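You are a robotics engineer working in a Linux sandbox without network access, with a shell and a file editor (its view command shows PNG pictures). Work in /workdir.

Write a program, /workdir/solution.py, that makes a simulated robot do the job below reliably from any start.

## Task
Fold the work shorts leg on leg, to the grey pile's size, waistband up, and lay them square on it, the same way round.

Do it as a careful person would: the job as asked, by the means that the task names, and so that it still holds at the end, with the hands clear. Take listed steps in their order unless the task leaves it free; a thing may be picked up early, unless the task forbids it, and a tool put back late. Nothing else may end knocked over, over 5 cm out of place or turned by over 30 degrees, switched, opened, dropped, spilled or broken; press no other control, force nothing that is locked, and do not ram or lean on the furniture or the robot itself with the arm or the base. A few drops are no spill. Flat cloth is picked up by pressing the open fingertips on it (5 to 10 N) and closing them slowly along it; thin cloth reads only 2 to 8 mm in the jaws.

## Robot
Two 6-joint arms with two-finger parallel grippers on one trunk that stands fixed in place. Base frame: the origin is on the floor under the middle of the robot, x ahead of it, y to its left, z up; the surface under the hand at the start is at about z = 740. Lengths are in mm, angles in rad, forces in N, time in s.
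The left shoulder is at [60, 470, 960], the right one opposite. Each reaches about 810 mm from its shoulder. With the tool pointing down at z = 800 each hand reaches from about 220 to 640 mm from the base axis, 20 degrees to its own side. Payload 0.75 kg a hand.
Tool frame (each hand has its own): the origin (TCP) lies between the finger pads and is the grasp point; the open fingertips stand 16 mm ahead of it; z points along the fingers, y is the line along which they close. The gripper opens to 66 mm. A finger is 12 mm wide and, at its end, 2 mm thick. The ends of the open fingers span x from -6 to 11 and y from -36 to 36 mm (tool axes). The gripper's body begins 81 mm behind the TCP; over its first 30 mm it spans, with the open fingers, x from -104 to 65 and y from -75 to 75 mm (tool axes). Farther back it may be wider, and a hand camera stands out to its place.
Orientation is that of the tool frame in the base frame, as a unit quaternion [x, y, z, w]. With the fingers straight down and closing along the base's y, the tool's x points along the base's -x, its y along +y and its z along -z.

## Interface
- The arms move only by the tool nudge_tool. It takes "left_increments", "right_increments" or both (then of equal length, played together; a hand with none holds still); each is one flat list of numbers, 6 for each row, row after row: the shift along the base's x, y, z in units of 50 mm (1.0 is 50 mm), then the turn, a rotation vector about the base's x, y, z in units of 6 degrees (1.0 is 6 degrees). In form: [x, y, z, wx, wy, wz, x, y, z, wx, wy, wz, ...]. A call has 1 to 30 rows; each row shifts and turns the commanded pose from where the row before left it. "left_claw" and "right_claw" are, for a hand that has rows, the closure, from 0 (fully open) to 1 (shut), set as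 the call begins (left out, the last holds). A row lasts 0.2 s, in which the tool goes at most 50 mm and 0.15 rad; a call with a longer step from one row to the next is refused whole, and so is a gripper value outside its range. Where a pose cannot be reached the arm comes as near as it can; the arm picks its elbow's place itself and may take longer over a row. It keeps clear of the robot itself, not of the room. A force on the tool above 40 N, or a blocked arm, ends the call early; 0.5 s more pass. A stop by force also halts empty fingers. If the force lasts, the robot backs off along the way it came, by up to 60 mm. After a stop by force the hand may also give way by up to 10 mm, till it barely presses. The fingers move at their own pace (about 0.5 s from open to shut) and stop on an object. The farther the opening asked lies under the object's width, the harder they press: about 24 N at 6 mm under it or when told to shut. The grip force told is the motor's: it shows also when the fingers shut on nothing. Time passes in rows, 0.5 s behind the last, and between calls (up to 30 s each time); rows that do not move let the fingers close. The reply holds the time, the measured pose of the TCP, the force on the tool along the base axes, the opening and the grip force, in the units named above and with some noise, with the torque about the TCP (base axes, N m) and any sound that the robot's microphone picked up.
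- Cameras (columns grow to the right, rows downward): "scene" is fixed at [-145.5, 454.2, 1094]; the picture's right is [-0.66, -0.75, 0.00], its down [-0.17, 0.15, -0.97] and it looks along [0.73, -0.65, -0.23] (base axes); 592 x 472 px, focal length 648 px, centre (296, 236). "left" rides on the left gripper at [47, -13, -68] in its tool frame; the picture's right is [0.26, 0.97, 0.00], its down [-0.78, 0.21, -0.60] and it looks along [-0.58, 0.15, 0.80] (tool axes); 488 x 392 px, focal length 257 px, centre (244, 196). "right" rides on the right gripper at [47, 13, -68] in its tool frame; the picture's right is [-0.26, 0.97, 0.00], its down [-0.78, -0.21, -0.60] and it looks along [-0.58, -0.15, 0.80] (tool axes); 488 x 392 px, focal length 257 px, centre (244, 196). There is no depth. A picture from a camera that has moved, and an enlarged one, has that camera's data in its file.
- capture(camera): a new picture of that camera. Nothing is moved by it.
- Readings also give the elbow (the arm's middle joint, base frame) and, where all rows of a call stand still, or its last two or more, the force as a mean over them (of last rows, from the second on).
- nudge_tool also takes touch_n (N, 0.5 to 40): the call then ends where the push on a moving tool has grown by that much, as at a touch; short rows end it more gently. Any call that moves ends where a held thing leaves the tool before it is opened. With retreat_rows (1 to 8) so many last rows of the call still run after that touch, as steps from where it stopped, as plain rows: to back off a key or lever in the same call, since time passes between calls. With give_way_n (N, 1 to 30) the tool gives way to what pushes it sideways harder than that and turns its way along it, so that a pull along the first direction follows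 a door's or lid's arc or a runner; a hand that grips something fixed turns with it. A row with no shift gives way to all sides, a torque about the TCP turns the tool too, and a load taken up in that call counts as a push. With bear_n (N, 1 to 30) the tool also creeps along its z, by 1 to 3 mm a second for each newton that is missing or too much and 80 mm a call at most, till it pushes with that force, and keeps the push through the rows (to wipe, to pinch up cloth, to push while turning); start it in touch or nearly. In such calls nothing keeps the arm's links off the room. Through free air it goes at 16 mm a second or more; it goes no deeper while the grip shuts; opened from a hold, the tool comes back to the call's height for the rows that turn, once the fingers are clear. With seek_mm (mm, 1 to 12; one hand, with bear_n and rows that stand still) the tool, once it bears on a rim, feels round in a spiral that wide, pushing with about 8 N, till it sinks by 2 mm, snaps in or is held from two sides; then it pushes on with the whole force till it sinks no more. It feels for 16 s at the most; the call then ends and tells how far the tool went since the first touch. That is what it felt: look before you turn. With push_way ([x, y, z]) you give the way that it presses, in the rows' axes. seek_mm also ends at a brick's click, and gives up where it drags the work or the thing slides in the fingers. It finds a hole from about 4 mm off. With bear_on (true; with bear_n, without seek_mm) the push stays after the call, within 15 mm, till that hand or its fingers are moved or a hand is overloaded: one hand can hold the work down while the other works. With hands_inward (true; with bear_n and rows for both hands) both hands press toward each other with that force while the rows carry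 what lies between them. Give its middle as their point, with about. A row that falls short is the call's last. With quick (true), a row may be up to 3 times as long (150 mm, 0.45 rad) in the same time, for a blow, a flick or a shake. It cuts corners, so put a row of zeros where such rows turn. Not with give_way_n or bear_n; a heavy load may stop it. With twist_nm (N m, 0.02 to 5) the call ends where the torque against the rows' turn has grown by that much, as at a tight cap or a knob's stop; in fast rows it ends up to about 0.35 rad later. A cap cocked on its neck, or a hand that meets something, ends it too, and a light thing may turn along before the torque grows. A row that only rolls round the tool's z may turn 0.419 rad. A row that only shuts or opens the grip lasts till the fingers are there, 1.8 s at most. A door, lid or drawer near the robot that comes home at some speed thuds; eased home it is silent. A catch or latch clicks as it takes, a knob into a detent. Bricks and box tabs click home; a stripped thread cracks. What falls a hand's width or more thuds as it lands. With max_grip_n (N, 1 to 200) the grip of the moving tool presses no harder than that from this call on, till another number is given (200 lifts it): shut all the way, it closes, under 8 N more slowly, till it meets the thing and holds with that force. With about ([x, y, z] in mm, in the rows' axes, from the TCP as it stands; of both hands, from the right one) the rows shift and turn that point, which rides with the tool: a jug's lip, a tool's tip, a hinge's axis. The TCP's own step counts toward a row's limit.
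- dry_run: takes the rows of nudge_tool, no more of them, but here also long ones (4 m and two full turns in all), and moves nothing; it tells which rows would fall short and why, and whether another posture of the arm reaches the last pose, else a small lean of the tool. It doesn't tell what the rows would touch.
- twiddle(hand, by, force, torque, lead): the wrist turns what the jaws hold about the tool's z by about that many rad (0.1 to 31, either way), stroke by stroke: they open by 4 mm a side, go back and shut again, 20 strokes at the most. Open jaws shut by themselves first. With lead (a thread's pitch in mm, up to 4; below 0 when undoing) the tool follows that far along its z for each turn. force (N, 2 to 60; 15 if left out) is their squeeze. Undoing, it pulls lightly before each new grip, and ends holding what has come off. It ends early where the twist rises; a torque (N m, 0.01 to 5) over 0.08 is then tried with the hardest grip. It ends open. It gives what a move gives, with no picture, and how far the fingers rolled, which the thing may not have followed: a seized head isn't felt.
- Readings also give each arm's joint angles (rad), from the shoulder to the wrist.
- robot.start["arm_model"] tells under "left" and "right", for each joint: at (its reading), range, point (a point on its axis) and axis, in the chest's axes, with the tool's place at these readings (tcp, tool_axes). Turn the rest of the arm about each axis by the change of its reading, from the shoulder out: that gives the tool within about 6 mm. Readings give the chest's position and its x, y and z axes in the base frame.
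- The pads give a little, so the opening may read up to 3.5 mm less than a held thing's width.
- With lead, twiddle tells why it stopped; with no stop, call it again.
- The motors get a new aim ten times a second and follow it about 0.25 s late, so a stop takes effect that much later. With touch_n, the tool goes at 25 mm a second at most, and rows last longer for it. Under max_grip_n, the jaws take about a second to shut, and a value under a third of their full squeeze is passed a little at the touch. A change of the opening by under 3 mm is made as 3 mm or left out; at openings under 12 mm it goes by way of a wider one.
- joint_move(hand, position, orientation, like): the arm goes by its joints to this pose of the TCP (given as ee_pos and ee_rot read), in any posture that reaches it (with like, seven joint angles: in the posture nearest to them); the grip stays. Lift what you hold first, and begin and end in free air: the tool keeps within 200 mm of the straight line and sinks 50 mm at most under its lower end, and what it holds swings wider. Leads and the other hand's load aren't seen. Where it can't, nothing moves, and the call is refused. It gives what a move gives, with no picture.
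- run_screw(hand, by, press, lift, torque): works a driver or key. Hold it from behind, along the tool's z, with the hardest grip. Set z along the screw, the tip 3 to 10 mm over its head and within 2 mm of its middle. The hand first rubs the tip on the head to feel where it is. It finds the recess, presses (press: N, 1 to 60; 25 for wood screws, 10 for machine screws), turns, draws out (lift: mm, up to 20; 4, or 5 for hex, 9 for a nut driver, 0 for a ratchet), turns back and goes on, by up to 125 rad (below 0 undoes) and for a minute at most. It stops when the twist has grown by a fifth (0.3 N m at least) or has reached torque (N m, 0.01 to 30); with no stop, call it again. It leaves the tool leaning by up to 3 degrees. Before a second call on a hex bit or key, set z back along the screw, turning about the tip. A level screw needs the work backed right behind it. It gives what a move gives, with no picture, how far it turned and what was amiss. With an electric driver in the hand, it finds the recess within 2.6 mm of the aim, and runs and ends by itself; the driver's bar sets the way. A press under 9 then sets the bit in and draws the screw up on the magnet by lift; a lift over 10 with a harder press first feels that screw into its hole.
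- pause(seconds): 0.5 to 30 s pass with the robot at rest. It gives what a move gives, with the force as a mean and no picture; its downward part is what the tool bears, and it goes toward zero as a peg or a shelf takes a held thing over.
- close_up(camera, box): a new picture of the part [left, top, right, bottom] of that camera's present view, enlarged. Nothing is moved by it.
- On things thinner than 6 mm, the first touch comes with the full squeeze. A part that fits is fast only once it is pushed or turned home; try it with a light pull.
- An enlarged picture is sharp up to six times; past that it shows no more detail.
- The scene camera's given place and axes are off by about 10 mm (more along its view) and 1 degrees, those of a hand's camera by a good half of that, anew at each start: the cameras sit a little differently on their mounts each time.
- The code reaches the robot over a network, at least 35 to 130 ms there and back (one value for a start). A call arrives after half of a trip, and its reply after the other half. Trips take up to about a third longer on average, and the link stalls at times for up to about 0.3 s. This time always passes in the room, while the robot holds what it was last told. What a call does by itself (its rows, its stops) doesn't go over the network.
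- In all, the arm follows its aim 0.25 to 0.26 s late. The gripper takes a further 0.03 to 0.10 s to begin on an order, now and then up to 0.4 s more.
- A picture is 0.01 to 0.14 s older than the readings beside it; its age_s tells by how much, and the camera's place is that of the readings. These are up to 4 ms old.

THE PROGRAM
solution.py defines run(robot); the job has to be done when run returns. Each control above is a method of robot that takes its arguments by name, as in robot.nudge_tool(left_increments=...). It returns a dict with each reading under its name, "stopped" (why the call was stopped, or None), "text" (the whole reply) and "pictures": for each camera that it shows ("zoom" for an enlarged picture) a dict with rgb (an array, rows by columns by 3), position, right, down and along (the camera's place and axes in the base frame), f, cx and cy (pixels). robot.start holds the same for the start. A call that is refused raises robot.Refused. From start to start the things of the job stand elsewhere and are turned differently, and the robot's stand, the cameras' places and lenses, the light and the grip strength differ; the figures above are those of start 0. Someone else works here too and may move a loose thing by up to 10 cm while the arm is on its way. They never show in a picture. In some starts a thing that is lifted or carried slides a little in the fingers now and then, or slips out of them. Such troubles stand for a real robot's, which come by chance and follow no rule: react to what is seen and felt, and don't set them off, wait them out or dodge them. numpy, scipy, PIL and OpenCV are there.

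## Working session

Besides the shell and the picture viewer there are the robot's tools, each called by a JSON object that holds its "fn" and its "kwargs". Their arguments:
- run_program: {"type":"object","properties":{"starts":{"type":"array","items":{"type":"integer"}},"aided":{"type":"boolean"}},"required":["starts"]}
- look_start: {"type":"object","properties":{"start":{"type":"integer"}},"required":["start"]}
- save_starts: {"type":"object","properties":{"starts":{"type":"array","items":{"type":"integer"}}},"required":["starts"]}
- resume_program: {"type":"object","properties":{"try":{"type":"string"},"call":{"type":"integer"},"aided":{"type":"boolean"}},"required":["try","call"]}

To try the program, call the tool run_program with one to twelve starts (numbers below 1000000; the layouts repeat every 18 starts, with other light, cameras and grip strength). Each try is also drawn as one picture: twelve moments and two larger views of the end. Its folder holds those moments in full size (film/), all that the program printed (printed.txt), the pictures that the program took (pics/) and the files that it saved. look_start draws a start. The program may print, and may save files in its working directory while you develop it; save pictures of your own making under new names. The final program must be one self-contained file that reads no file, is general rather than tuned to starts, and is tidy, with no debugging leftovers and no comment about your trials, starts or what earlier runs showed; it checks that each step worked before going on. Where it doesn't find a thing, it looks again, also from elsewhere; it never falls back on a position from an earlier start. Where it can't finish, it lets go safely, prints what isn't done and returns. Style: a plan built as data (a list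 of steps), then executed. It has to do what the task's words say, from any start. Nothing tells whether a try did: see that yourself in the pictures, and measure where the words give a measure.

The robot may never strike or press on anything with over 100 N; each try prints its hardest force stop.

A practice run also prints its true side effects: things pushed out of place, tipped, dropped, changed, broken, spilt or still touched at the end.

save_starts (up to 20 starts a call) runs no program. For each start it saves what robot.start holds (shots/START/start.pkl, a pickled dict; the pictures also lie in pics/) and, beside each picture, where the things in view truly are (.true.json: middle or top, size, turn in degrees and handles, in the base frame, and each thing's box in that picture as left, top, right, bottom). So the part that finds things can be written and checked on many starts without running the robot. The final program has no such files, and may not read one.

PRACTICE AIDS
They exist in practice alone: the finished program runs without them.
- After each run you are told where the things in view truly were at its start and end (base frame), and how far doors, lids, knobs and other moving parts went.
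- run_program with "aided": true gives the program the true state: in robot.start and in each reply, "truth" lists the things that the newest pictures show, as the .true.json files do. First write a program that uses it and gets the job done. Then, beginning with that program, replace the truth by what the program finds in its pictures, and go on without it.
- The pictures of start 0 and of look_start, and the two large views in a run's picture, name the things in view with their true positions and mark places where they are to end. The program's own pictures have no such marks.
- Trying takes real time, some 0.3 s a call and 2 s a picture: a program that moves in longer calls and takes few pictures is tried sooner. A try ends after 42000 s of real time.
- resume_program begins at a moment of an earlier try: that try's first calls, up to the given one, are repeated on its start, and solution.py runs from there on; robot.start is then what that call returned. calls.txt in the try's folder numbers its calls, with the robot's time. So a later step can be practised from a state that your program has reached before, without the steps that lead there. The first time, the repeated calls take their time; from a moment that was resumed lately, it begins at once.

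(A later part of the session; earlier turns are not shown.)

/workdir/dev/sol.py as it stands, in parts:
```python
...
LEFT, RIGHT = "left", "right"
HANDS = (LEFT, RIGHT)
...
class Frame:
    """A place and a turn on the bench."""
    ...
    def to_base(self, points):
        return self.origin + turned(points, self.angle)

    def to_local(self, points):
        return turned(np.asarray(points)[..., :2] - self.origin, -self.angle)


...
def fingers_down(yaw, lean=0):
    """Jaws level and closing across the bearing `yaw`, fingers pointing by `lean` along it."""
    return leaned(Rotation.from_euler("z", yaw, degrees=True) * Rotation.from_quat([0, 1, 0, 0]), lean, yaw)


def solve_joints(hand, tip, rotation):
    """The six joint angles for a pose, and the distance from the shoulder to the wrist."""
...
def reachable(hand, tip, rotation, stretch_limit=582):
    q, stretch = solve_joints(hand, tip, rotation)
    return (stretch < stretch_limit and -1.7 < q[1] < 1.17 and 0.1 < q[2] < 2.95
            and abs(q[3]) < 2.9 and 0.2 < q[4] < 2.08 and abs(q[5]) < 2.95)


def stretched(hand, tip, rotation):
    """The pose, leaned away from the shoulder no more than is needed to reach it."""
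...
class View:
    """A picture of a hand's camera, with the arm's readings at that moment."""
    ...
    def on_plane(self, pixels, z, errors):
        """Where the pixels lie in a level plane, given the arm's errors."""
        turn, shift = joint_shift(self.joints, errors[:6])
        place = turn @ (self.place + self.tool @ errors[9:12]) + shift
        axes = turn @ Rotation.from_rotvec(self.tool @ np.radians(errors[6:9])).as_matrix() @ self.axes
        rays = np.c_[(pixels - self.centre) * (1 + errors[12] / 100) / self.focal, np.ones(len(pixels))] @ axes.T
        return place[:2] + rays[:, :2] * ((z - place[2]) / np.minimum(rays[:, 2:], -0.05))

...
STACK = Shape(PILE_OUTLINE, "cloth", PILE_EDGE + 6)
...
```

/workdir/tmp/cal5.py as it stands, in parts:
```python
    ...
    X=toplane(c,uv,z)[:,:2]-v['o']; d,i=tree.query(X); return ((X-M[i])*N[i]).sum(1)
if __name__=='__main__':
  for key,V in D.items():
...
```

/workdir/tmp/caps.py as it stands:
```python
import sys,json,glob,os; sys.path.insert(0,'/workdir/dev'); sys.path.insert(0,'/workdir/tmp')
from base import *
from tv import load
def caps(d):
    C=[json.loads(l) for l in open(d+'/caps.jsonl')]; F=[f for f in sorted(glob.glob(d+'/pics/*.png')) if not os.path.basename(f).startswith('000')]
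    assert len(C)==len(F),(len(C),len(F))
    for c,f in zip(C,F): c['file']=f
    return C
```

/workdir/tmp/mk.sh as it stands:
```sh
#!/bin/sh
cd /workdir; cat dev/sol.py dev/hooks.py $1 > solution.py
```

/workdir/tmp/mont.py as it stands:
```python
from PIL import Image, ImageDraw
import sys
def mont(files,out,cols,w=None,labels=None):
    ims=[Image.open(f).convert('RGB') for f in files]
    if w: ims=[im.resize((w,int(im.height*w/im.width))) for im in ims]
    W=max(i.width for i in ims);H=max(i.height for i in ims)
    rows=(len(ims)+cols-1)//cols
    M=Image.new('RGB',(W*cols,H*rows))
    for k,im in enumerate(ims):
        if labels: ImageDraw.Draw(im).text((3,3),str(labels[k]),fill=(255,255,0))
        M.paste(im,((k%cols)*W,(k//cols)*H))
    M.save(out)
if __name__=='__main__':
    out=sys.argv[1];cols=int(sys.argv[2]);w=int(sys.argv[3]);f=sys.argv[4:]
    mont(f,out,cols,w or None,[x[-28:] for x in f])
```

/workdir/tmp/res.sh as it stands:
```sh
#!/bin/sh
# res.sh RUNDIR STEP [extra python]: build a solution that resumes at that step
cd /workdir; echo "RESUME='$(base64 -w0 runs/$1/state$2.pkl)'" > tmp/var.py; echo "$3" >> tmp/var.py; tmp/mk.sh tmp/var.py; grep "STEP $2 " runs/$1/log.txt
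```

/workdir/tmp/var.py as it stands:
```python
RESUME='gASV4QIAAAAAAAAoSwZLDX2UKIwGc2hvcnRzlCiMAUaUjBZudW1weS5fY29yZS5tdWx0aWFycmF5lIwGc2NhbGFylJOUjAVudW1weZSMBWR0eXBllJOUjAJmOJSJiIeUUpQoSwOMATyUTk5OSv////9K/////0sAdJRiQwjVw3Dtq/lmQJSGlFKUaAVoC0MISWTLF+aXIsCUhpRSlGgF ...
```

View /workdir/runs/026_start13/film.png

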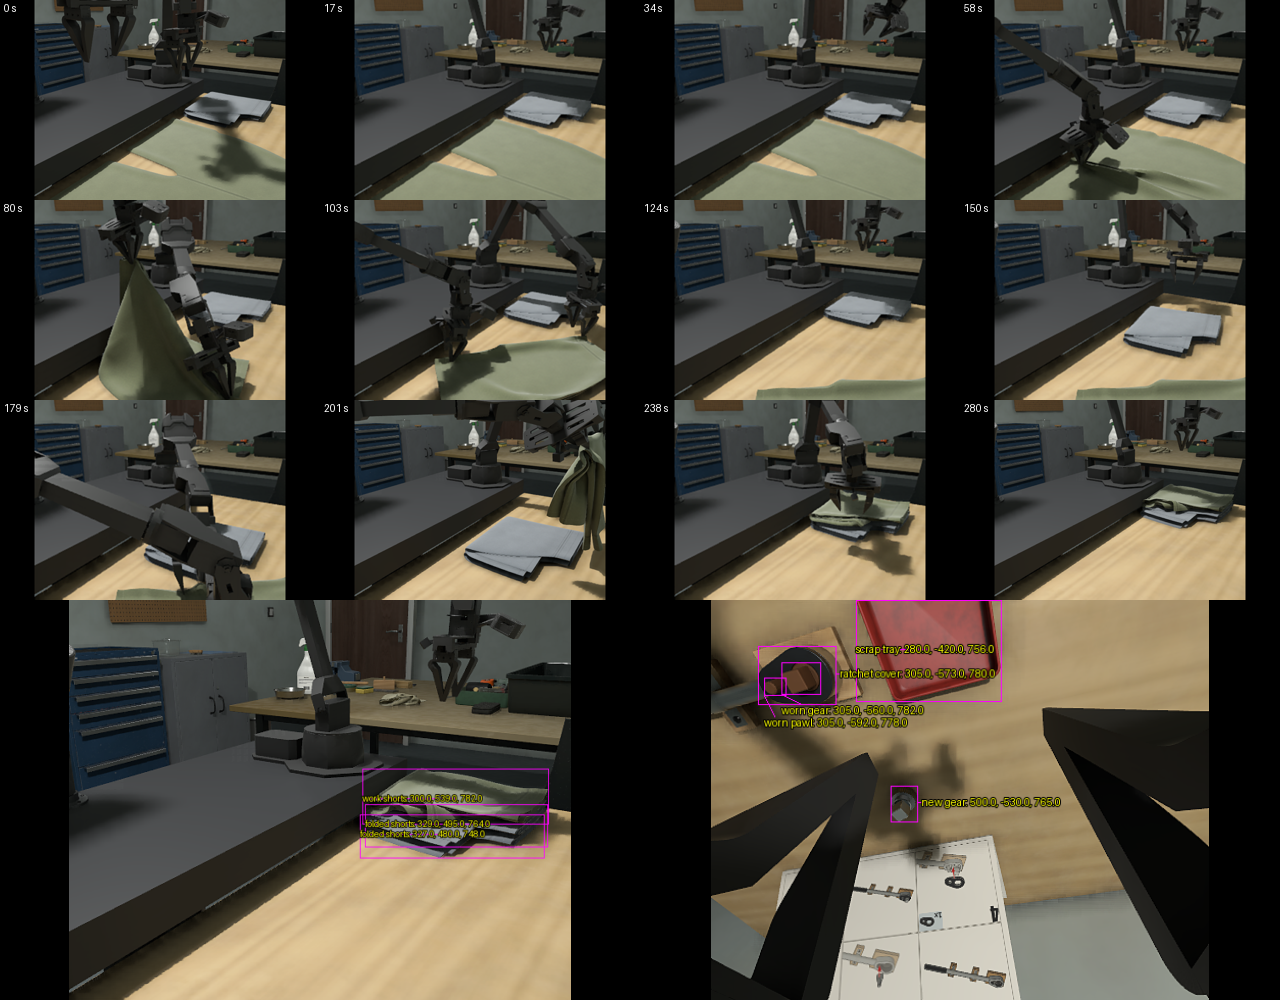

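```bash
cd /workdir && cut -c1-230 runs/026_start13/log.txt; ls runs/026_start13/pics/*.png
```

```text
START 13 None
STEP 6 make_room after call 0
#1 t=108 j  r [511.3   9.8 827.7] F=[-4. -5.  1.] w=65.9 g=0.1 
#2 t=109 n right_claw=0.0 r [518.5  15.2 797.6] F=[-1. -0.  2.] w=65.9 g=0.1 
#3 t=110 n  r [517.9  12.7 761.5] F=[ 0. -0.  1.] w=65.9 g=0.0 
   settled r want [516.6  13.3 759. ] err [ 1.4 -0.5  2.5] [ 0.1 -0.3 -0.2]
#4 t=113 n bear_n=9 r [520.3  13.9 748.3] F=[-5. -5. 10.] w=65.9 g=0.0 
#5 t=117 n bear_n=9 r [ 600.5 -150.8  748.4] F=[-5.  1.  9.] w=65.5 g=0.1 
#6 t=119 n bear_n=9 r [ 607.6 -164.8  748.1] F=[ 1.  6. 11.] w=65.5 g=0.0 
#7 t=121 n  r [ 602.8 -173.7  842.3] F=[ 1.  0. -2.] w=65.9 g=0.0 
#8 t=122 j  r [ 405.4 -230.  1035.4] F=[5. 3. 1.] w=65.9 g=0.1 
   fit green 688 (280,-101,30.5) 0.82
   LOCATED green (280,-101,30.5) guess (276,-149,36.0)
   TRUTH  [[438, -366, 755], [423, -348, 741], [754, -1, 741], [763, -15, 765]] neck [648.0, 138.0, 760.0] top 771.0 open 0.49 piles [(336.0, 491.0, 2.0), (329.0, 496.0, -1.0)]
STEP 7 fetch_pile after call 9
#10 t=124 j  r [ 329.  -399.3  995.3] F=[3. 1. 0.] w=65.9 g=0.1 
#11 t=126 j  l [ 341.   481.  1038.3] F=[-2. -1. -2.] w=65.9 g=0.1 
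   fit grey 606 (349,491,0.8) 0.54
#13 t=128 j  l [335.9 493.  989.6] F=[-3. -1. -1.] w=65.9 g=0.0 
   fit grey 1147 (348,491,0.6) 0.89
   LOCATED grey (348,491,0.6) guess (347,490,0.8)
   TRUTH  [[438, -366, 755], [423, -348, 741], [754, -1, 741], [763, -15, 765]] neck [648.0, 138.0, 760.0] top 771.0 open 0.49 piles [(336.0, 491.0, 2.0), (329.0, 496.0, -1.0)]
#15 t=130 j  l [309.8 672.4 869.1] F=[0. 0. 0.] w=65.9 g=0.0 
#16 t=131 n left_claw=0.0 l [311.8 671.7 791.3] F=[1. 0. 1.] w=65.9 g=0.1 
#17 t=132 n  l [310.7 673.3 753.9] F=[ 1. -1.  1.] w=65.9 g=0.0 
   settled l want [311.  672.5 755. ] err [-0.3  0.8 -1.1] [-0.  -0.2  0. ]
#18 t=134 n bear_n=2 l [310.6 672.7 746.5] F=[1. 1. 2.] w=65.9 g=0.0 
#19 t=140 n bear_n=2 l [350.4 444.9 744.9] F=[-2.  2. -1.] w=65.9 g=0.1 
#20 t=141 n bear_n=2 l [357.1 440.  747. ] F=[-3.  2.  1.] w=65.9 g=0.1 
#21 t=143 n  l [346.8 453.7 855.5] F=[ 0. -1. -2.] w=65.9 g=0.0 
#22 t=146 j  l [ 367.7  280.9 1031.2] F=[ 0.  0. -2.] w=65.9 g=0.1 
   fit grey 533 (371,283,9.4) 0.61
   LOCATED grey (371,283,9.4) guess (374,281,9.2)
   TRUTH  [[438, -366, 755], [423, -348, 741], [754, -1, 741], [763, -15, 765]] neck [648.0, 138.0, 760.0] top 771.0 open 0.49 piles [(362.0, 283.0, 10.0), (359.0, 282.0, 10.0)]
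#24 t=150 j  l [332.9 459.5 869.4] F=[ 0. -0.  2.] w=65.9 g=0.1 
#25 t=151 n left_claw=0.0 l [334.1 461.9 790.2] F=[1. 0. 1.] w=65.9 g=0.0 
#26 t=152 n  l [332.8 460.9 754.9] F=[0. 2. 1.] w=65.9 g=0.1 
   settled l want [333.4 460.8 755. ] err [-0.7  0.1 -0.1] [-0.2 -0.1  0.4]
#27 t=154 n bear_n=2 l [332.1 460.9 750. ] F=[0. 0. 1.] w=65.9 g=0.1 
#28 t=159 n bear_n=2 l [427.  323.1 748.8] F=[-2.  2.  1.] w=65.9 g=0.1 
#29 t=160 n bear_n=2 l [430.  316.9 748.3] F=[-2.  3.  2.] w=65.9 g=0.1 
#30 t=162 n  l [424.4 332.2 853.2] F=[-0. -0. -2.] w=65.9 g=0.1 
#31 t=165 j  l [ 353.1  181.  1030.4] F=[ 0. -1. -2.] w=65.9 g=0.0 
   fit grey 508 (392,158,1.5) 0.6
   LOCATED grey (392,158,1.5) guess (388,155,2.0)
   TRUTH  [[438, -366, 755], [423, -348, 741], [754, -1, 741], [763, -15, 765]] neck [648.0, 138.0, 760.0] top 771.0 open 0.49 piles [(384.0, 159.0, 2.0), (380.0, 158.0, 3.0)]
STEP 8 pinch_fold_line after call 32
#33 t=167 j  l [331.7 468.9 996.1] F=[3. 0. 1.] w=65.9 g=0.0 
#34 t=169 j  r [ 409.1 -212.4 1042.4] F=[-3. -2. -1.] w=65.9 g=0.1 
   fit green 691 (280,-100,30.5) 0.83
   LOCATED green (280,-100,30.5) guess (280,-101,30.5)
   TRUTH  [[438, -366, 755], [423, -348, 741], [754, -1, 741], [763, -15, 765]] neck [648.0, 138.0, 760.0] top 771.0 open 0.49 piles [(384.0, 159.0, 2.0), (380.0, 158.0, 3.0)]
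#36 t=171 j  r [ 553.5 -220.2  841.6] F=[-4. -2.  0.] w=65.9 g=0.0 
#37 t=173 j  l [451.  -41.1 838.3] F=[-4.  4.  0.] w=65.9 g=0.1 
#38 t=174 n left_claw=0.0 l [458.9 -46.8 799.7] F=[-0. -0.  1.] w=65.9 g=0.2 r [ 560.6 -219.   798.1] F=[1. 1. 1.] w=65.9 g=0.0 
#39 t=175 n  l [455.4 -43.8 759.9] F=[ 1. -2.  1.] w=65.9 g=0.1 r [ 559.  -218.8  760.7] F=[-0. -0.  1.] w=65.9 g=0.0 
   settled l want [456.3 -44.7 760. ] err [-0.9  0.8 -0.1] [-0.1  0.2 -0.1] r want [ 558.5 -218.4  760. ] err [ 0.5 -0.4  0.7] [-0.  -0.2  0. ]
#40 t=179 n bear_n=18 l [461.7 -50.2 746.4] F=[-4.  5. 18.] w=65.9 g=0.2 r [ 562.9 -217.6  746. ] F=[-5. -2. 18.] w=65.9 g=0.0 
#41 t=185 n left_claw=1,bear_n=18,max_grip_n=60 l [469.1 -49.8 746.8] F=[ 0.  2. 17.] w=8.5 g=21.1 r [ 566.4 -215.   745.8] F=[-0.  0. 19.] w=7.8 g=10.6 
#42 t=186 n left_claw=1,max_grip_n=200 l [469.1 -49.8 746.8] F=[ 1.  2. 18.] w=8.5 g=21.2 r [ 566.4 -214.9  745.8] F=[ 0. -1. 18.] w=7.8 g=11.3 
#43 t=188 n  l [455.  -39.8 762. ] F=[ 6. -7. -2.] w=7.8 g=18.7 r [ 550.  -217.3  766.9] F=[ 0.  2. -2.] w=7.4 g=10.0 
#44 t=189 n  l [465.3 -47.8 797.8] F=[ 2. -1. -2.] w=7.8 g=19.0 r [ 567.3 -215.8  804.5] F=[ 4.  3. -2.] w=7.4 g=10.2 
   TRUTH the fold [[478, -344, 756], [464, -327, 741], [744, -23, 741], [750, -42, 759]] neck [647.0, 118.0, 764.0] top 832.0 open 0.41 piles [(384.0, 159.0, 2.0), (380.0, 158.0, 3.0)]
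STEP 9 lay_on_pile after call 45
#46 t=192 n  l [ 473.7  -58.3 1074.6] F=[-0.  1. -4.] w=7.8 g=19.3 r [ 578.8 -217.8 1070.9] F=[ 1.  0. -3.] w=7.0 g=9.4 
#47 t=196 n  l [ 532.   276.9 1081.5] F=[-6.  1. -5.] w=7.8 g=18.2 r [ 532.6   82.6 1068.1] F=[-4. -3. -2.] w=7.0 g=9.2 
#48 t=197 n  l [ 537.7  279.  1054.5] F=[ 5. -4.  2.] w=7.4 g=18.7 r [ 539.6   82.5 1060.2] F=[-5. -2. -3.] w=7.0 g=9.2 
#49 t=198 n  l [ 538.1  280.8 1053.9] F=[ 4. -4. -1.] w=7.4 g=17.6 
#50 t=199 n  l [ 536.8  281.2 1059.4] F=[ 4. -4.  0.] w=7.4 g=18.5 
   settled l want [ 536.6  281.1 1060. ] err [ 0.2  0.2 -0.6] [ 0.2 -0.1  0.3] r want [ 541.9   79.5 1060. ] err [-2.3  3.3  0.4] [ 0.6 -0.1 -0.1]
#51 t=201 n  l [ 536.7  281.3 1059.9] F=[ 4. -4. -1.] w=7.4 g=18.5 r [ 539.6   82.9 1060.5] F=[-6. -1. -3.] w=7.0 g=8.9 
   TRUTH the shorts [[466, 70, 897], [506, 71, 884], [541, 157, 788], [583, 136, 806]] neck [566.0, 325.0, 806.0] top 1087.0 open 0.09 piles [(384.0, 159.0, 2.0), (380.0, 158.0, 3.0)]
#53 t=207 n  l [307.2 276.6 834.5] F=[  2. -10.  -1.] w=7.4 g=17.2 r [310.6  70.  818.2] F=[ 1. 12. -2.] w=6.7 g=8.3 
#54 t=208 n  l [287.1 275.6 793.8] F=[ 2. -6.  4.] w=7.4 g=17.8 r [296.6  70.5 802.9] F=[1. 6. 1.] w=6.7 g=8.2 
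#55 t=209 n  l [284.  275.  789.8] F=[ 2. -3.  8.] w=7.8 g=19.3 r [291.2  70.  790.2] F=[-0.  2.  4.] w=7.0 g=9.1 
   settled l want [283.7 274.5 790. ] err [ 0.3  0.5 -0.2] [-0.1 -0.2  0. ] r want [288.9  72.9 790. ] err [ 2.3 -2.9  0.2] [-0.1 -0.3  0.2]
#56 t=210 n left_claw=0.7 l [282.1 277.2 787.7] F=[ 1. -2.  4.] w=20.0 g=0.0 r [291.7  67.4 785.3] F=[-1. -3.  0.] w=20.4 g=0.3 
#57 t=213 n  l [250.7 284.2 908.6] F=[-0. -0. -2.] w=19.6 g=0.0 r [265.7  64.5 896.4] F=[ 1.  1. -2.] w=19.2 g=0.0 
#58 t=214 n left_claw=0 l [251.6 284.3 910.6] F=[-1.  0. -2.] w=65.9 g=0.2 r [266.   64.5 897.8] F=[ 0.  1. -2.] w=65.9 g=0.0 
#59 t=216 j  r [ 331.8 -399.5  994.8] F=[3. 1. 0.] w=65.9 g=0.1 
STEP 10 return_pile after call 59
#60 t=218 j  l [ 283.2  277.8 1046.2] F=[-1.  2. -2.] w=65.9 g=0.0 
   fit cloth 577 (381,167,6.9) 0.62
#62 t=220 j  l [ 386.1  177.  1035. ] F=[-2.  3. -0.] w=65.9 g=0.0 
   fit cloth 1553 (392,166,-1.9) 0.8
   LOCATED cloth (392,166,-1.9) guess (392,158,1.5)
   TRUTH  [[397, 54, 773], [441, 58, 785], [532, 163, 772], [528, 142, 788]] neck [507.0, 331.0, 798.0] top 810.0 open 0.32 piles [(384.0, 159.0, 2.0), (380.0, 158.0, 3.0)]
#64 t=224 j  l [433.4  -8.2 859.8] F=[-5.  5.  1.] w=65.9 g=0.0 
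#65 t=225 n left_claw=0.0 l [437.8 -11.3 795.5] F=[ 0. -0.  1.] w=65.9 g=0.1 
#66 t=226 n  l [437.5  -9.6 754.7] F=[ 1. -0.  1.] w=65.9 g=0.1 
   settled l want [436.5 -10.7 755. ] err [ 1.   1.1 -0.3] [-0.3 -0.2  0.4]
#67 t=229 n bear_n=2 l [434.7 -11.3 746.5] F=[-2.  2.  3.] w=65.9 g=0.0 
#68 t=234 n bear_n=2 l [381.2 204.2 743.9] F=[ 4. -8.  1.] w=65.9 g=0.5 
#69 t=236 n bear_n=2 l [380.7 214.  743.9] F=[ 2. -8.  1.] w=65.9 g=0.1 
#70 t=238 n  l [384.  205.1 847.8] F=[ 1. -2. -2.] w=65.9 g=0.1 
#71 t=240 j  l [ 357.3  368.4 1037. ] F=[3. 0. 0.] w=65.9 g=0.0 
   fit cloth 735 (366,389,0.3) 0.56
   LOCATED cloth (366,389,0.3) guess (363,369,11.5)
   TRUTH  [[352, 267, 773], [397, 269, 785], [493, 368, 772], [489, 347, 788]] neck [479.0, 537.0, 798.0] top 810.0 open 0.32 piles [(346.0, 373.0, -1.0), (344.0, 372.0, -1.0)]
#73 t=242 j  l [412.  217.2 864.3] F=[-3.  2.  0.] w=65.9 g=0.1 
#74 t=243 n left_claw=0.0 l [420.8 213.3 793.4] F=[1. 0. 1.] w=65.9 g=0.0 
#75 t=244 n  l [419.5 213.  765.3] F=[-4.  2. 21.] w=65.9 g=0.1 
#76 t=245 n  l [420.2 214.1 762.8] F=[-5.  6. 30.] w=65.9 g=0.4 
#77 t=246 n  l [420.6 215.2 761.4] F=[-7.  8. 36.] w=65.9 g=0.5 
#78 t=246 n  l [420.2 214.4 762.6] F=[-0. -1.  8.] w=65.9 g=0.1 stopped in row 1 (left hand): the force on the tool passed its limit at 44 N (the readings are from after the stop); the commanded pose is now the measured one
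   settled l want [417.4 214.3 755. ] err [2.9 0.1 7.6] [-0.1 -0.2 -1.3]
#79 t=249 n bear_n=2 l [420.  212.9 764.7] F=[ 1. -2.  3.] w=65.9 g=0.2 
#80 t=255 n bear_n=2 l [283.3 335.1 775.4] F=[ 4. -4.  2.] w=65.9 g=0.1 
#81 t=257 n  l [284.3 323.1 882.2] F=[ 0. -1. -1.] w=65.9 g=0.0 
#82 t=259 j  l [ 343.1  481.4 1034.5] F=[ 0.  1. -2.] w=65.9 g=0.0 
   fit cloth 717 (347,420,-2.5) 0.59
   LOCATED cloth (347,420,-2.5) guess (348,491,0.6)
   TRUTH  [[276, 329, 774], [332, 307, 776], [468, 392, 773], [461, 371, 788]] neck [468.0, 563.0, 797.0] top 807.0 open 0.3 piles [(332.0, 403.0, -2.0), (330.0, 395.0, -2.0)]
#84 t=262 j  l [360.8 247.9 865.2] F=[-2.  3.  0.] w=65.9 g=0.0 
#85 t=262 n left_claw=0.0 l [369.1 241.6 794.4] F=[1. 0. 1.] w=65.9 g=0.0 
#86 t=264 n  l [365.5 243.5 755.3] F=[-1.  2.  9.] w=65.9 g=0.0 
   settled l want [365.4 244.3 755. ] err [ 0.2 -0.8  0.3] [-0.3 -0.3 -0.1]
#87 t=266 n bear_n=2 l [365.2 244.7 755. ] F=[-1. -0.  4.] w=65.9 g=0.6 
#88 t=269 n bear_n=2 l [353.4 327.6 754.3] F=[ 2. -7.  2.] w=65.9 g=0.0 
#89 t=270 n bear_n=2 l [354.8 339.5 755.7] F=[ 1. -6.  3.] w=65.9 g=0.2 
#90 t=272 n  l [350.8 325.2 860.3] F=[-0. -0. -3.] w=65.9 g=0.0 
#91 t=275 j  l [ 343.1  482.1 1034.4] F=[ 0. -0. -1.] w=65.9 g=0.0 
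   fit cloth 717 (343,491,-6.2) 0.44
#93 t=276 j  l [ 348.7  486.2 1038.7] F=[1. 2. 0.] w=65.9 g=0.1 
   fit cloth 1394 (343,490,-6.8) 0.54
   LOCATED cloth (343,490,-6.8) guess (348,491,0.6)
   TRUTH  [[272, 421, 775], [325, 400, 775], [465, 479, 773], [458, 460, 786]] neck [472.0, 652.0, 796.0] top 808.0 open 0.3 piles [(329.0, 495.0, -5.0), (327.0, 480.0, -4.0)]
#95 t=277 n left_claw=0 l [ 348.7  486.  1038.3] F=[2. 1. 1.] w=65.9 g=0.1 r [ 328.7 -399.5  994.5] F=[0. 0. 0.] w=65.9 g=0.0 
#96 t=279 j  l [325.3 469.8 995. ] F=[-1. -0. -2.] w=65.9 g=0.2 
#97 t=280 j  r [ 328.5 -399.6  994.5] F=[ 0.  0. -1.] w=65.9 g=0.1 
   TRUTH END [[272, 421, 775], [325, 400, 775], [465, 479, 773], [458, 460, 786]] neck [472.0, 652.0, 796.0] top 808.0 open 0.3 piles [(329.0, 495.0, -5.0), (327.0, 480.0, -4.0)]
HOME (348,491,0.6) (343,490,-6.8)
runs/026_start13/pics/084_right.png
runs/026_start13/pics/095_right.png
runs/026_start13/pics/099_left.png
runs/026_start13/pics/101_left.png
runs/026_start13/pics/112_left.png
runs/026_start13/pics/123_left.png
runs/026_start13/pics/127_right.png
runs/026_start13/pics/139_scene.png
runs/026_start13/pics/147_scene.png
runs/026_start13/pics/157_left.png
runs/026_start13/pics/159_left.png
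runs/026_start13/pics/170_left.png
runs/026_start13/pics/182_left.png
runs/026_start13/pics/192_left.png
runs/026_start13/pics/194_left.png
```

```bash
cd /workdir && d=runs/026_start13/pics; python3 tmp/mont.py tmp/m1.png 3 488 $d/123_left.png $d/157_left.png $d/159_left.png $d/170_left.png $d/182_left.png $d/194_left.png; ls runs/026_start13/film
```

```text
00_0s.png
01_17s.png
02_34s.png
03_58s.png
04_80s.png
05_103s.png
06_124s.png
07_150s.png
08_179s.png
09_201s.png
10_238s.png
11_280s.png
```

View /workdir/tmp/m1.png

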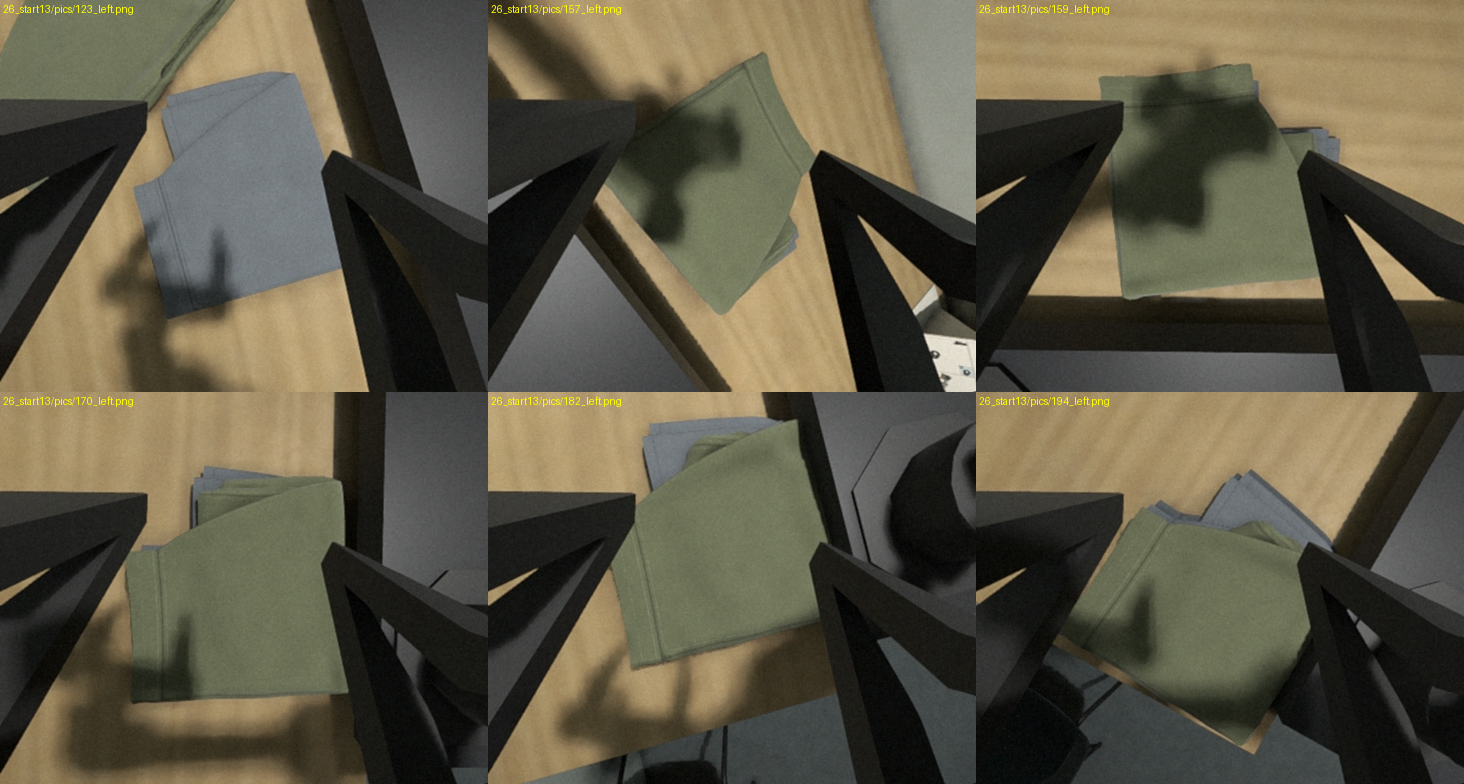

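```bash
cd /workdir && python3 - <<'E'
import json
for l in open('runs/026_start13/caps.jsonl'):
    c=json.loads(l)
    if c['n'] in (9,61,63,72):
        print(c['n'],c['step'])
        for t in c.get('truth') or []:
            if 'shorts' in t['name']: print('  ',{k:v for k,v in t.items() if k!='box'})
E
cat tmp/tcal.py | head -40; cat start0/pics/*.json | head -0; ls shots/0 shots/0/pics
```

```text
9 make_room
   {'name': 'work shorts', 'centre': [539.0, -98.0, 746.0], 'corners': [[438.0, -366.0, 755.0], [763.0, -15.0, 765.0], [644.0, 140.0, 753.0], [293.0, -122.0, 744.0]], 'top_z': 771.0, 'own_corners': [[438.0, -366.0, 755.0], [423.0, -348.0, 741.0], [754.0, -1.0, 741.0], [763.0, -15.0, 765.0]], 'lies_open': 0.49, 'neck': [648.0, 138.0, 760.0]}
   {'name': 'folded shorts', 'centre': [336.0, 491.0, 764.0], 'size': [317.0, 278.0, 16.0], 'yaw': -88.0, 'tilt': 0, 'foot_top_z': [756.0, 772.0]}
   {'name': 'folded shorts', 'centre': [329.0, 496.0, 748.0], 'size': [317.0, 278.0, 16.0], 'yaw': -91.0, 'tilt': 0, 'foot_top_z': [740.0, 756.0]}
61 return_pile
   {'name': 'work shorts', 'centre': [360.0, 191.0, 782.0], 'corners': [[253.0, 25.0, 783.0], [528.0, 142.0, 788.0], [505.0, 338.0, 792.0], [229.0, 300.0, 793.0]], 'top_z': 810.0, 'own_corners': [[397.0, 54.0, 773.0], [441.0, 58.0, 785.0], [532.0, 163.0, 772.0], [528.0, 142.0, 788.0]], 'lies_open': 0.32, 'neck': [507.0, 331.0, 798.0]}
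   {'name': 'folded shorts', 'centre': [384.0, 159.0, 764.0], 'size': [317.0, 278.0, 16.0], 'yaw': -88.0, 'tilt': 0, 'foot_top_z': [756.0, 772.0]}
   {'name': 'folded shorts', 'centre': [380.0, 158.0, 748.0], 'size': [317.0, 278.0, 16.0], 'yaw': -87.0, 'tilt': 0, 'foot_top_z': [740.0, 756.0]}
63 return_pile
   {'name': 'work shorts', 'centre': [360.0, 191.0, 782.0], 'corners': [[253.0, 25.0, 783.0], [528.0, 142.0, 788.0], [505.0, 338.0, 792.0], [229.0, 300.0, 793.0]], 'top_z': 810.0, 'own_corners': [[397.0, 54.0, 773.0], [441.0, 58.0, 785.0], [532.0, 163.0, 772.0], [528.0, 142.0, 788.0]], 'lies_open': 0.32, 'neck': [507.0, 331.0, 798.0]}
   {'name': 'folded shorts', 'centre': [384.0, 159.0, 764.0], 'size': [317.0, 278.0, 16.0], 'yaw': -88.0, 'tilt': 0, 'foot_top_z': [756.0, 772.0]}
   {'name': 'folded shorts', 'centre': [380.0, 158.0, 748.0], 'size': [317.0, 278.0, 16.0], 'yaw': -87.0, 'tilt': 0, 'foot_top_z': [740.0, 756.0]}
72 return_pile
   {'name': 'work shorts', 'centre': [323.0, 406.0, 782.0], 'corners': [[218.0, 239.0, 773.0], [489.0, 347.0, 788.0], [478.0, 544.0, 793.0], [199.0, 523.0, 792.0]], 'top_z': 810.0, 'own_corners': [[352.0, 267.0, 773.0], [397.0, 269.0, 785.0], [493.0, 368.0, 772.0], [489.0, 347.0, 788.0]], 'lies_open': 0.32, 'neck': [479.0, 537.0, 798.0]}
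   {'name': 'folded shorts', 'centre': [346.0, 373.0, 764.0], 'size': [317.0, 278.0, 16.0], 'yaw': -91.0, 'tilt': 0, 'foot_top_z': [756.0, 772.0]}
   {'name': 'folded shorts', 'centre': [344.0, 372.0, 748.0], 'size': [317.0, 278.0, 16.0], 'yaw': -91.0, 'tilt': 0, 'foot_top_z': [740.0, 756.0]}
import sys,time; sys.path.insert(0,'/workdir/tmp'); sys.path.insert(0,'/workdir/dev')
from caps import caps,load,truth
from sol import *
np.set_printoptions(precision=1,suppress=True,linewidth=200)
for k in (13,4,11,6):
    C=caps(f'/workdir/runs/024_start{k}'); V=[View(c['cam'],load(c['file']),c) for c in C[:24]]
    t=time.time(); E,F,ag=calibrate([V[i] for i in (0,2,4,7,5, 14,16,19,17,15)]); o=np.mean(truth(C[0])['own_corners'][:2],0)[:2]
    print(k,'%.1fs'%(time.time()-t),F.origin-o,round(F.angle,1),np.array(ag),E[LEFT],E[RIGHT],sep='\n   ')
    out=[]
    for v in V:
        p,n=v.edge(v.border('green'),CLOTH,E[v.hand])
        if len(p)<60: out.append(-1); continue
        i,near=OPEN_SHORTS.match(F,p,n,25); out.append(np.median(abs(OPEN_SHORTS.gaps(F,p,i))[near]) if near.any() else -1)
    print('   held out',np.array(out))
    for c in C:
        if c['cam']=='left' and load(c['file'])['position'][2]>1060:
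            v=View('left',load(c['file']),c); T=sorted([t for t in c['truth'] if t['name']=='folded shorts'],key=lambda t:-t['centre'][2])
            f,sh=PILE.fit(*v.edge(v.border('grey'),PILE_EDGE,E[LEFT]),range(-24,25,3))
            if T and f: print('   pile',f.origin-T[0]['centre'][:2],round(f.angle-T[0]['yaw']-90,1),round(sh,2))
shots/0:
pics
start.pkl

shots/0/pics:
000_left.json
000_left.png
000_left.true.json
000_right.json
000_right.png
000_right.true.json
000_scene.json
000_scene.png
000_scene.true.json
```

```bash
cd /workdir
cat > tmp/pv.py <<'E'
"""pv.py cols rundir:n[:z] ... : calibrated top views in the true pile frame (or BOX=base), with truth overlays"""
import sys,json,glob,os; sys.path.insert(0,'/workdir/dev'); sys.path.insert(0,'/workdir/tmp')
from sol import *
from PIL import Image
def load(f):
    p={k:(np.array(v) if isinstance(v,list) else v) for k,v in json.load(open(f[:-4]+'.json')).items()}
    p['rgb']=np.array(Image.open(f).convert('RGB')); return p
def caps(d):
    C=[json.loads(l) for l in open(d+'/caps.jsonl')]; F=[f for f in sorted(glob.glob(d+'/pics/*.png')) if not os.path.basename(f).startswith('000')]
    F=F[-len(C):]
    for c,f in zip(C,F): c['file']=f; assert c['cam'] in f,(c['cam'],f)
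    return C
def T(c,name): return sorted([t for t in c.get('truth') or [] if t['name']==name],key=lambda t:-t['centre'][2])
def pileframe(c):
    P=T(c,'folded shorts'); return Frame(*P[0]['centre'][:2],P[0]['yaw']+90) if P else None
def top(c,F,z,box=(-200,200,-220,220),s=1.0):
    v=View(c['cam'],load(c['file']),c); e=np.array(c['errors'][c['cam']])
    U,V=np.meshgrid(np.arange(0,489,8.),np.arange(0,393,8.)); px=np.c_[U.ravel(),V.ravel()]
    L=F.to_local(v.on_plane(px,z,e)); ok=np.abs(L).max(1)<900
    to=lambda L:np.c_[(box[3]-np.atleast_2d(L)[:,1])/s,(box[1]-np.atleast_2d(L)[:,0])/s]
    H=cv2.findHomography(px[ok]-.5,to(L[ok]))[0]
    im=cv2.warpPerspective(v.rgb,H,(int((box[3]-box[2])/s),int((box[1]-box[0])/s)),flags=cv2.INTER_CUBIC)
    im=np.clip(im*(150/np.percentile(im,80)),0,255).astype('u1')
    for t,col in zip(T(c,'folded shorts'),((255,255,0),(255,128,0))):
        f=Frame(*t['centre'][:2],t['yaw']+90); cv2.polylines(im,[np.rint(to(F.to_local(f.to_base([(139,158.5),(-139,158.5),(-139,-158.5),(139,-158.5)])))).astype('i4')],True,col,1)
    for t in T(c,'work shorts'):
        for p,col in [(p,(255,0,255)) for p in t['corners']]+[(p,(255,0,0)) for p in t['own_corners']]+[(t['neck'],(0,255,255))]:
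            cv2.circle(im,tuple(int(x) for x in to(F.to_local(p))[0]),3,col,-1)
    cv2.putText(im,c['file'][5:].replace('/pics',''),(5,12),0,.4,(255,255,255))
    return im
def save(ims,c):
    while len(ims)%c: ims.append(ims[0]*0)
    Image.fromarray(np.vstack([np.hstack(ims[i:i+c]) for i in range(0,len(ims),c)])).save('/workdir/tmp/m1.png')
if __name__=='__main__':
    ims=[]
    for a in sys.argv[2:]:
        d,n,*z=a.split(':'); c=[c for c in caps('runs/'+d) if c['n']==int(n)][0]
        ims.append(top(c,pileframe(c),float(z[0]) if z else 785,s=0.85))
    save(ims,int(sys.argv[1]))
E
python3 tmp/pv.py 3 026_start13:32:766 026_start13:61:785 026_start13:63:785 026_start13:72:785 026_start13:14:766 026_start13:83
```

```text
(no output)
```

View /workdir/tmp/m1.png

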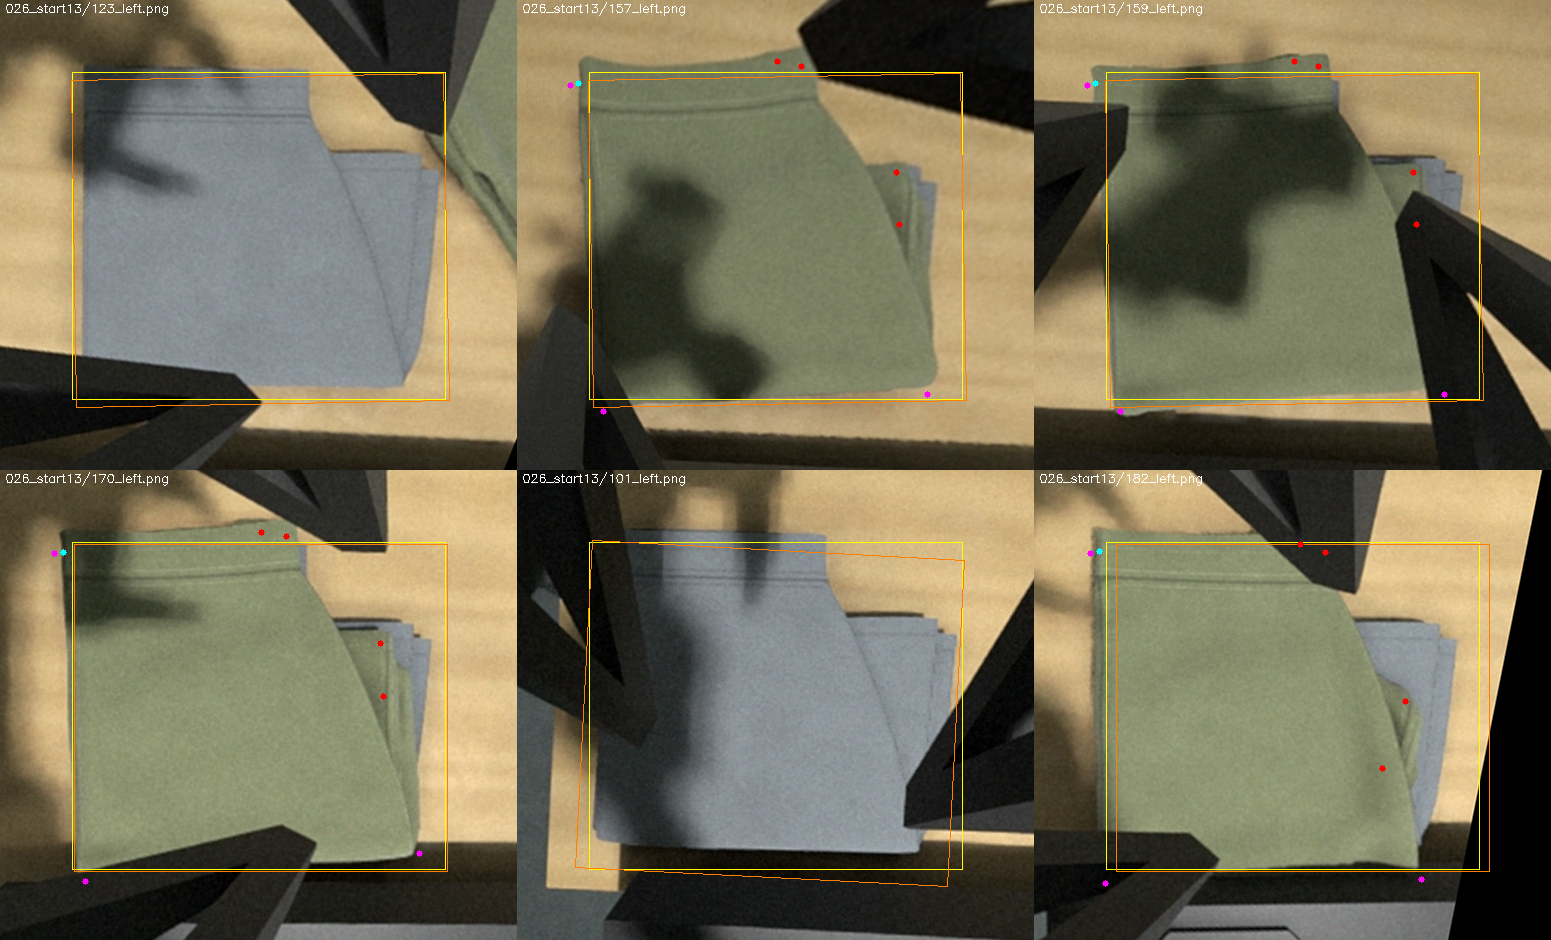

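```bash
cd /workdir && python3 - <<'E'
from PIL import Image
a=Image.open('runs/026_start13/pics/147_scene.png').convert('RGB'); print(a.size)
b=Image.open('runs/026_start13/film/10_238s.png').convert('RGB'); print(b.size)
M=Image.new('RGB',(1500,750)); M.paste(a.crop((342,0,592,375)).resize((500,750),Image.LANCZOS),(0,0)); M.paste(b.crop((230,180,560,400)).resize((990,660),Image.LANCZOS),(505,0)); M.save('tmp/m1.png')
E
sed -n '97,101p' runs/026_start13/calls.txt; wc -l runs/026_start13/calls.txt
```

```text
(592, 472)
(640, 400)
97 161.8 s nudge_tool
98 164.8 s joint_move
99 164.9 s capture
100 166.7 s joint_move
101 168.7 s joint_move
164 runs/026_start13/calls.txt
```

View /workdir/tmp/m1.png

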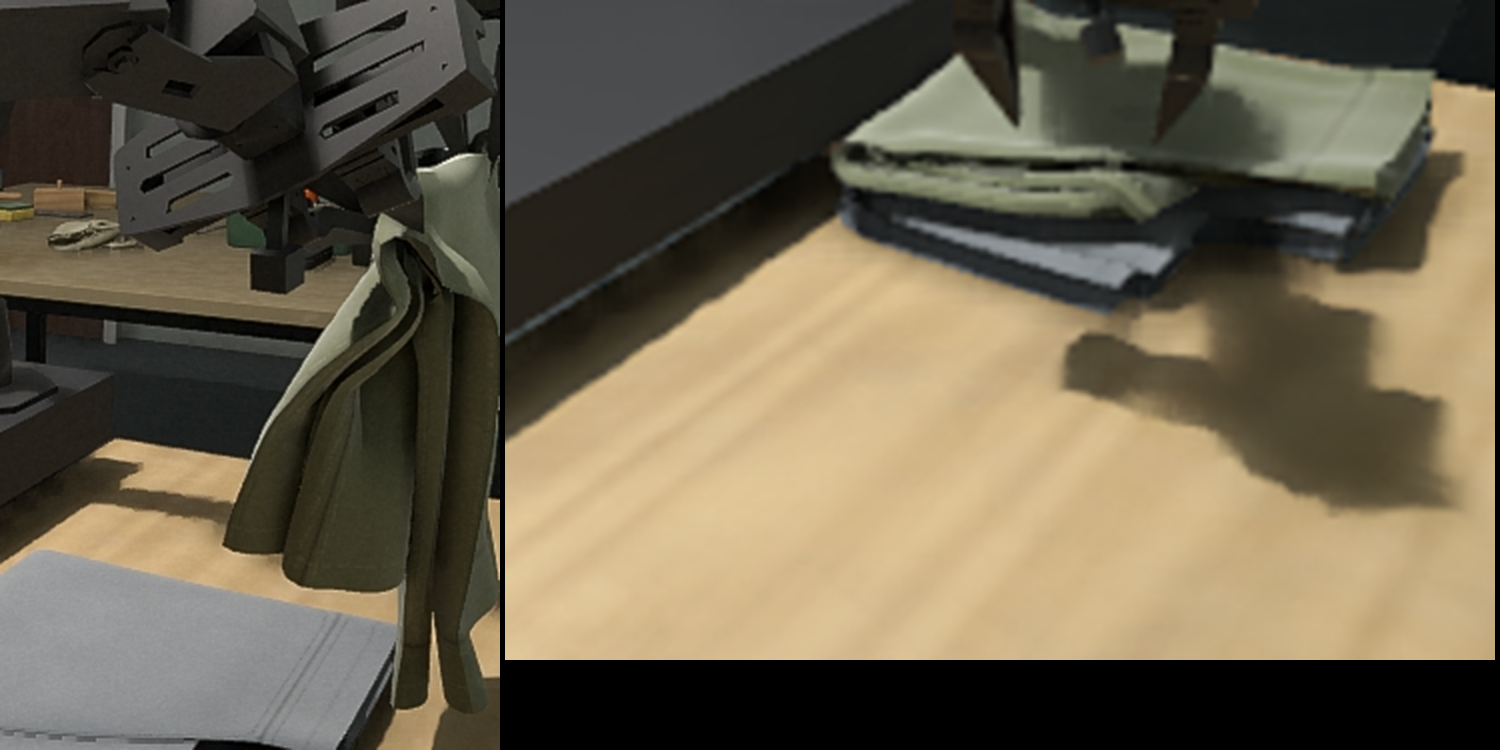

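```bash
cd /workdir && python3 - <<'E'
import sys; sys.path.insert(0,'tmp')
from pv import *
np.set_printoptions(precision=2,suppress=True)
for c in caps('runs/026_start13'):
    if c['cam']=='scene':
        for h in HANDS: print(c['n'],h,Rotation.from_quat(c[h+'_ee_rot']).as_matrix().T[[2,1]].ravel())
# reach of right hand at pickup for leans
for p in ((560,-218),(550,-225),(540,-230),(575,-205)):
    print(p,[round(solve_joints(RIGHT,np.array([*p,740.]),fingers_down(121,l))[1]) for l in (0,10,20,30,35,40,45,50)],[reachable(RIGHT,np.array([*p,740.]),fingers_down(121,l),590) for l in (30,40,50)])
for p in ((540,80),(540,20),(600,20),(470,20),(470,70)):
  for z in (1060,950):
    t,r=stretched(RIGHT,np.array([*p,z]),fingers_down(92,26)); t0,r0=stretched(RIGHT,np.array([*p,z]),fingers_down(92,0)); print(p,z,r.apply([0,0,1]),r0.apply([0,0,1]))
E
```

```text
45 left [ 0.14 -0.3  -0.94  0.85  0.52 -0.04]
45 right [ 0.06  0.   -1.   -0.82 -0.57 -0.05]
52 left [ 0.03 -0.06 -1.    1.    0.02  0.03]
52 right [ 0.35  0.83 -0.42 -0.84  0.08 -0.54]
(560, -218) [560, 564, 570, 579, 584, 589, 595, 601] [np.True_, np.False_, np.False_]
(550, -225) [548, 552, 559, 567, 573, 578, 584, 590] [np.True_, np.True_, np.False_]
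(540, -230) [537, 541, 548, 557, 562, 567, 573, 579] [np.True_, np.True_, np.False_]
(575, -205) [579, 583, 589, 597, 602, 607, 612, 618] [np.False_, np.False_, np.False_]
(540, 80) 1060 [ 0.34  0.84 -0.42] [ 0.57  0.65 -0.5 ]
(540, 80) 950 [ 0.28  0.78 -0.57] [ 0.5   0.58 -0.64]
(540, 20) 1060 [ 0.29  0.75 -0.6 ] [ 0.52  0.53 -0.67]
(540, 20) 950 [ 0.19  0.64 -0.74] [ 0.41  0.42 -0.81]
(600, 20) 1060 [ 0.4   0.81 -0.42] [ 0.64  0.58 -0.5 ]
(600, 20) 950 [ 0.34  0.76 -0.56] [ 0.57  0.51 -0.64]
(470, 20) 1060 [ 0.15  0.64 -0.75] [ 0.38  0.45 -0.81]
(470, 20) 950 [ 0.04  0.51 -0.86] [ 0.26  0.31 -0.91]
(470, 70) 1060 [ 0.2   0.72 -0.66] [ 0.43  0.57 -0.69]
(470, 70) 950 [ 0.13  0.62 -0.77] [ 0.34  0.45 -0.83]
```

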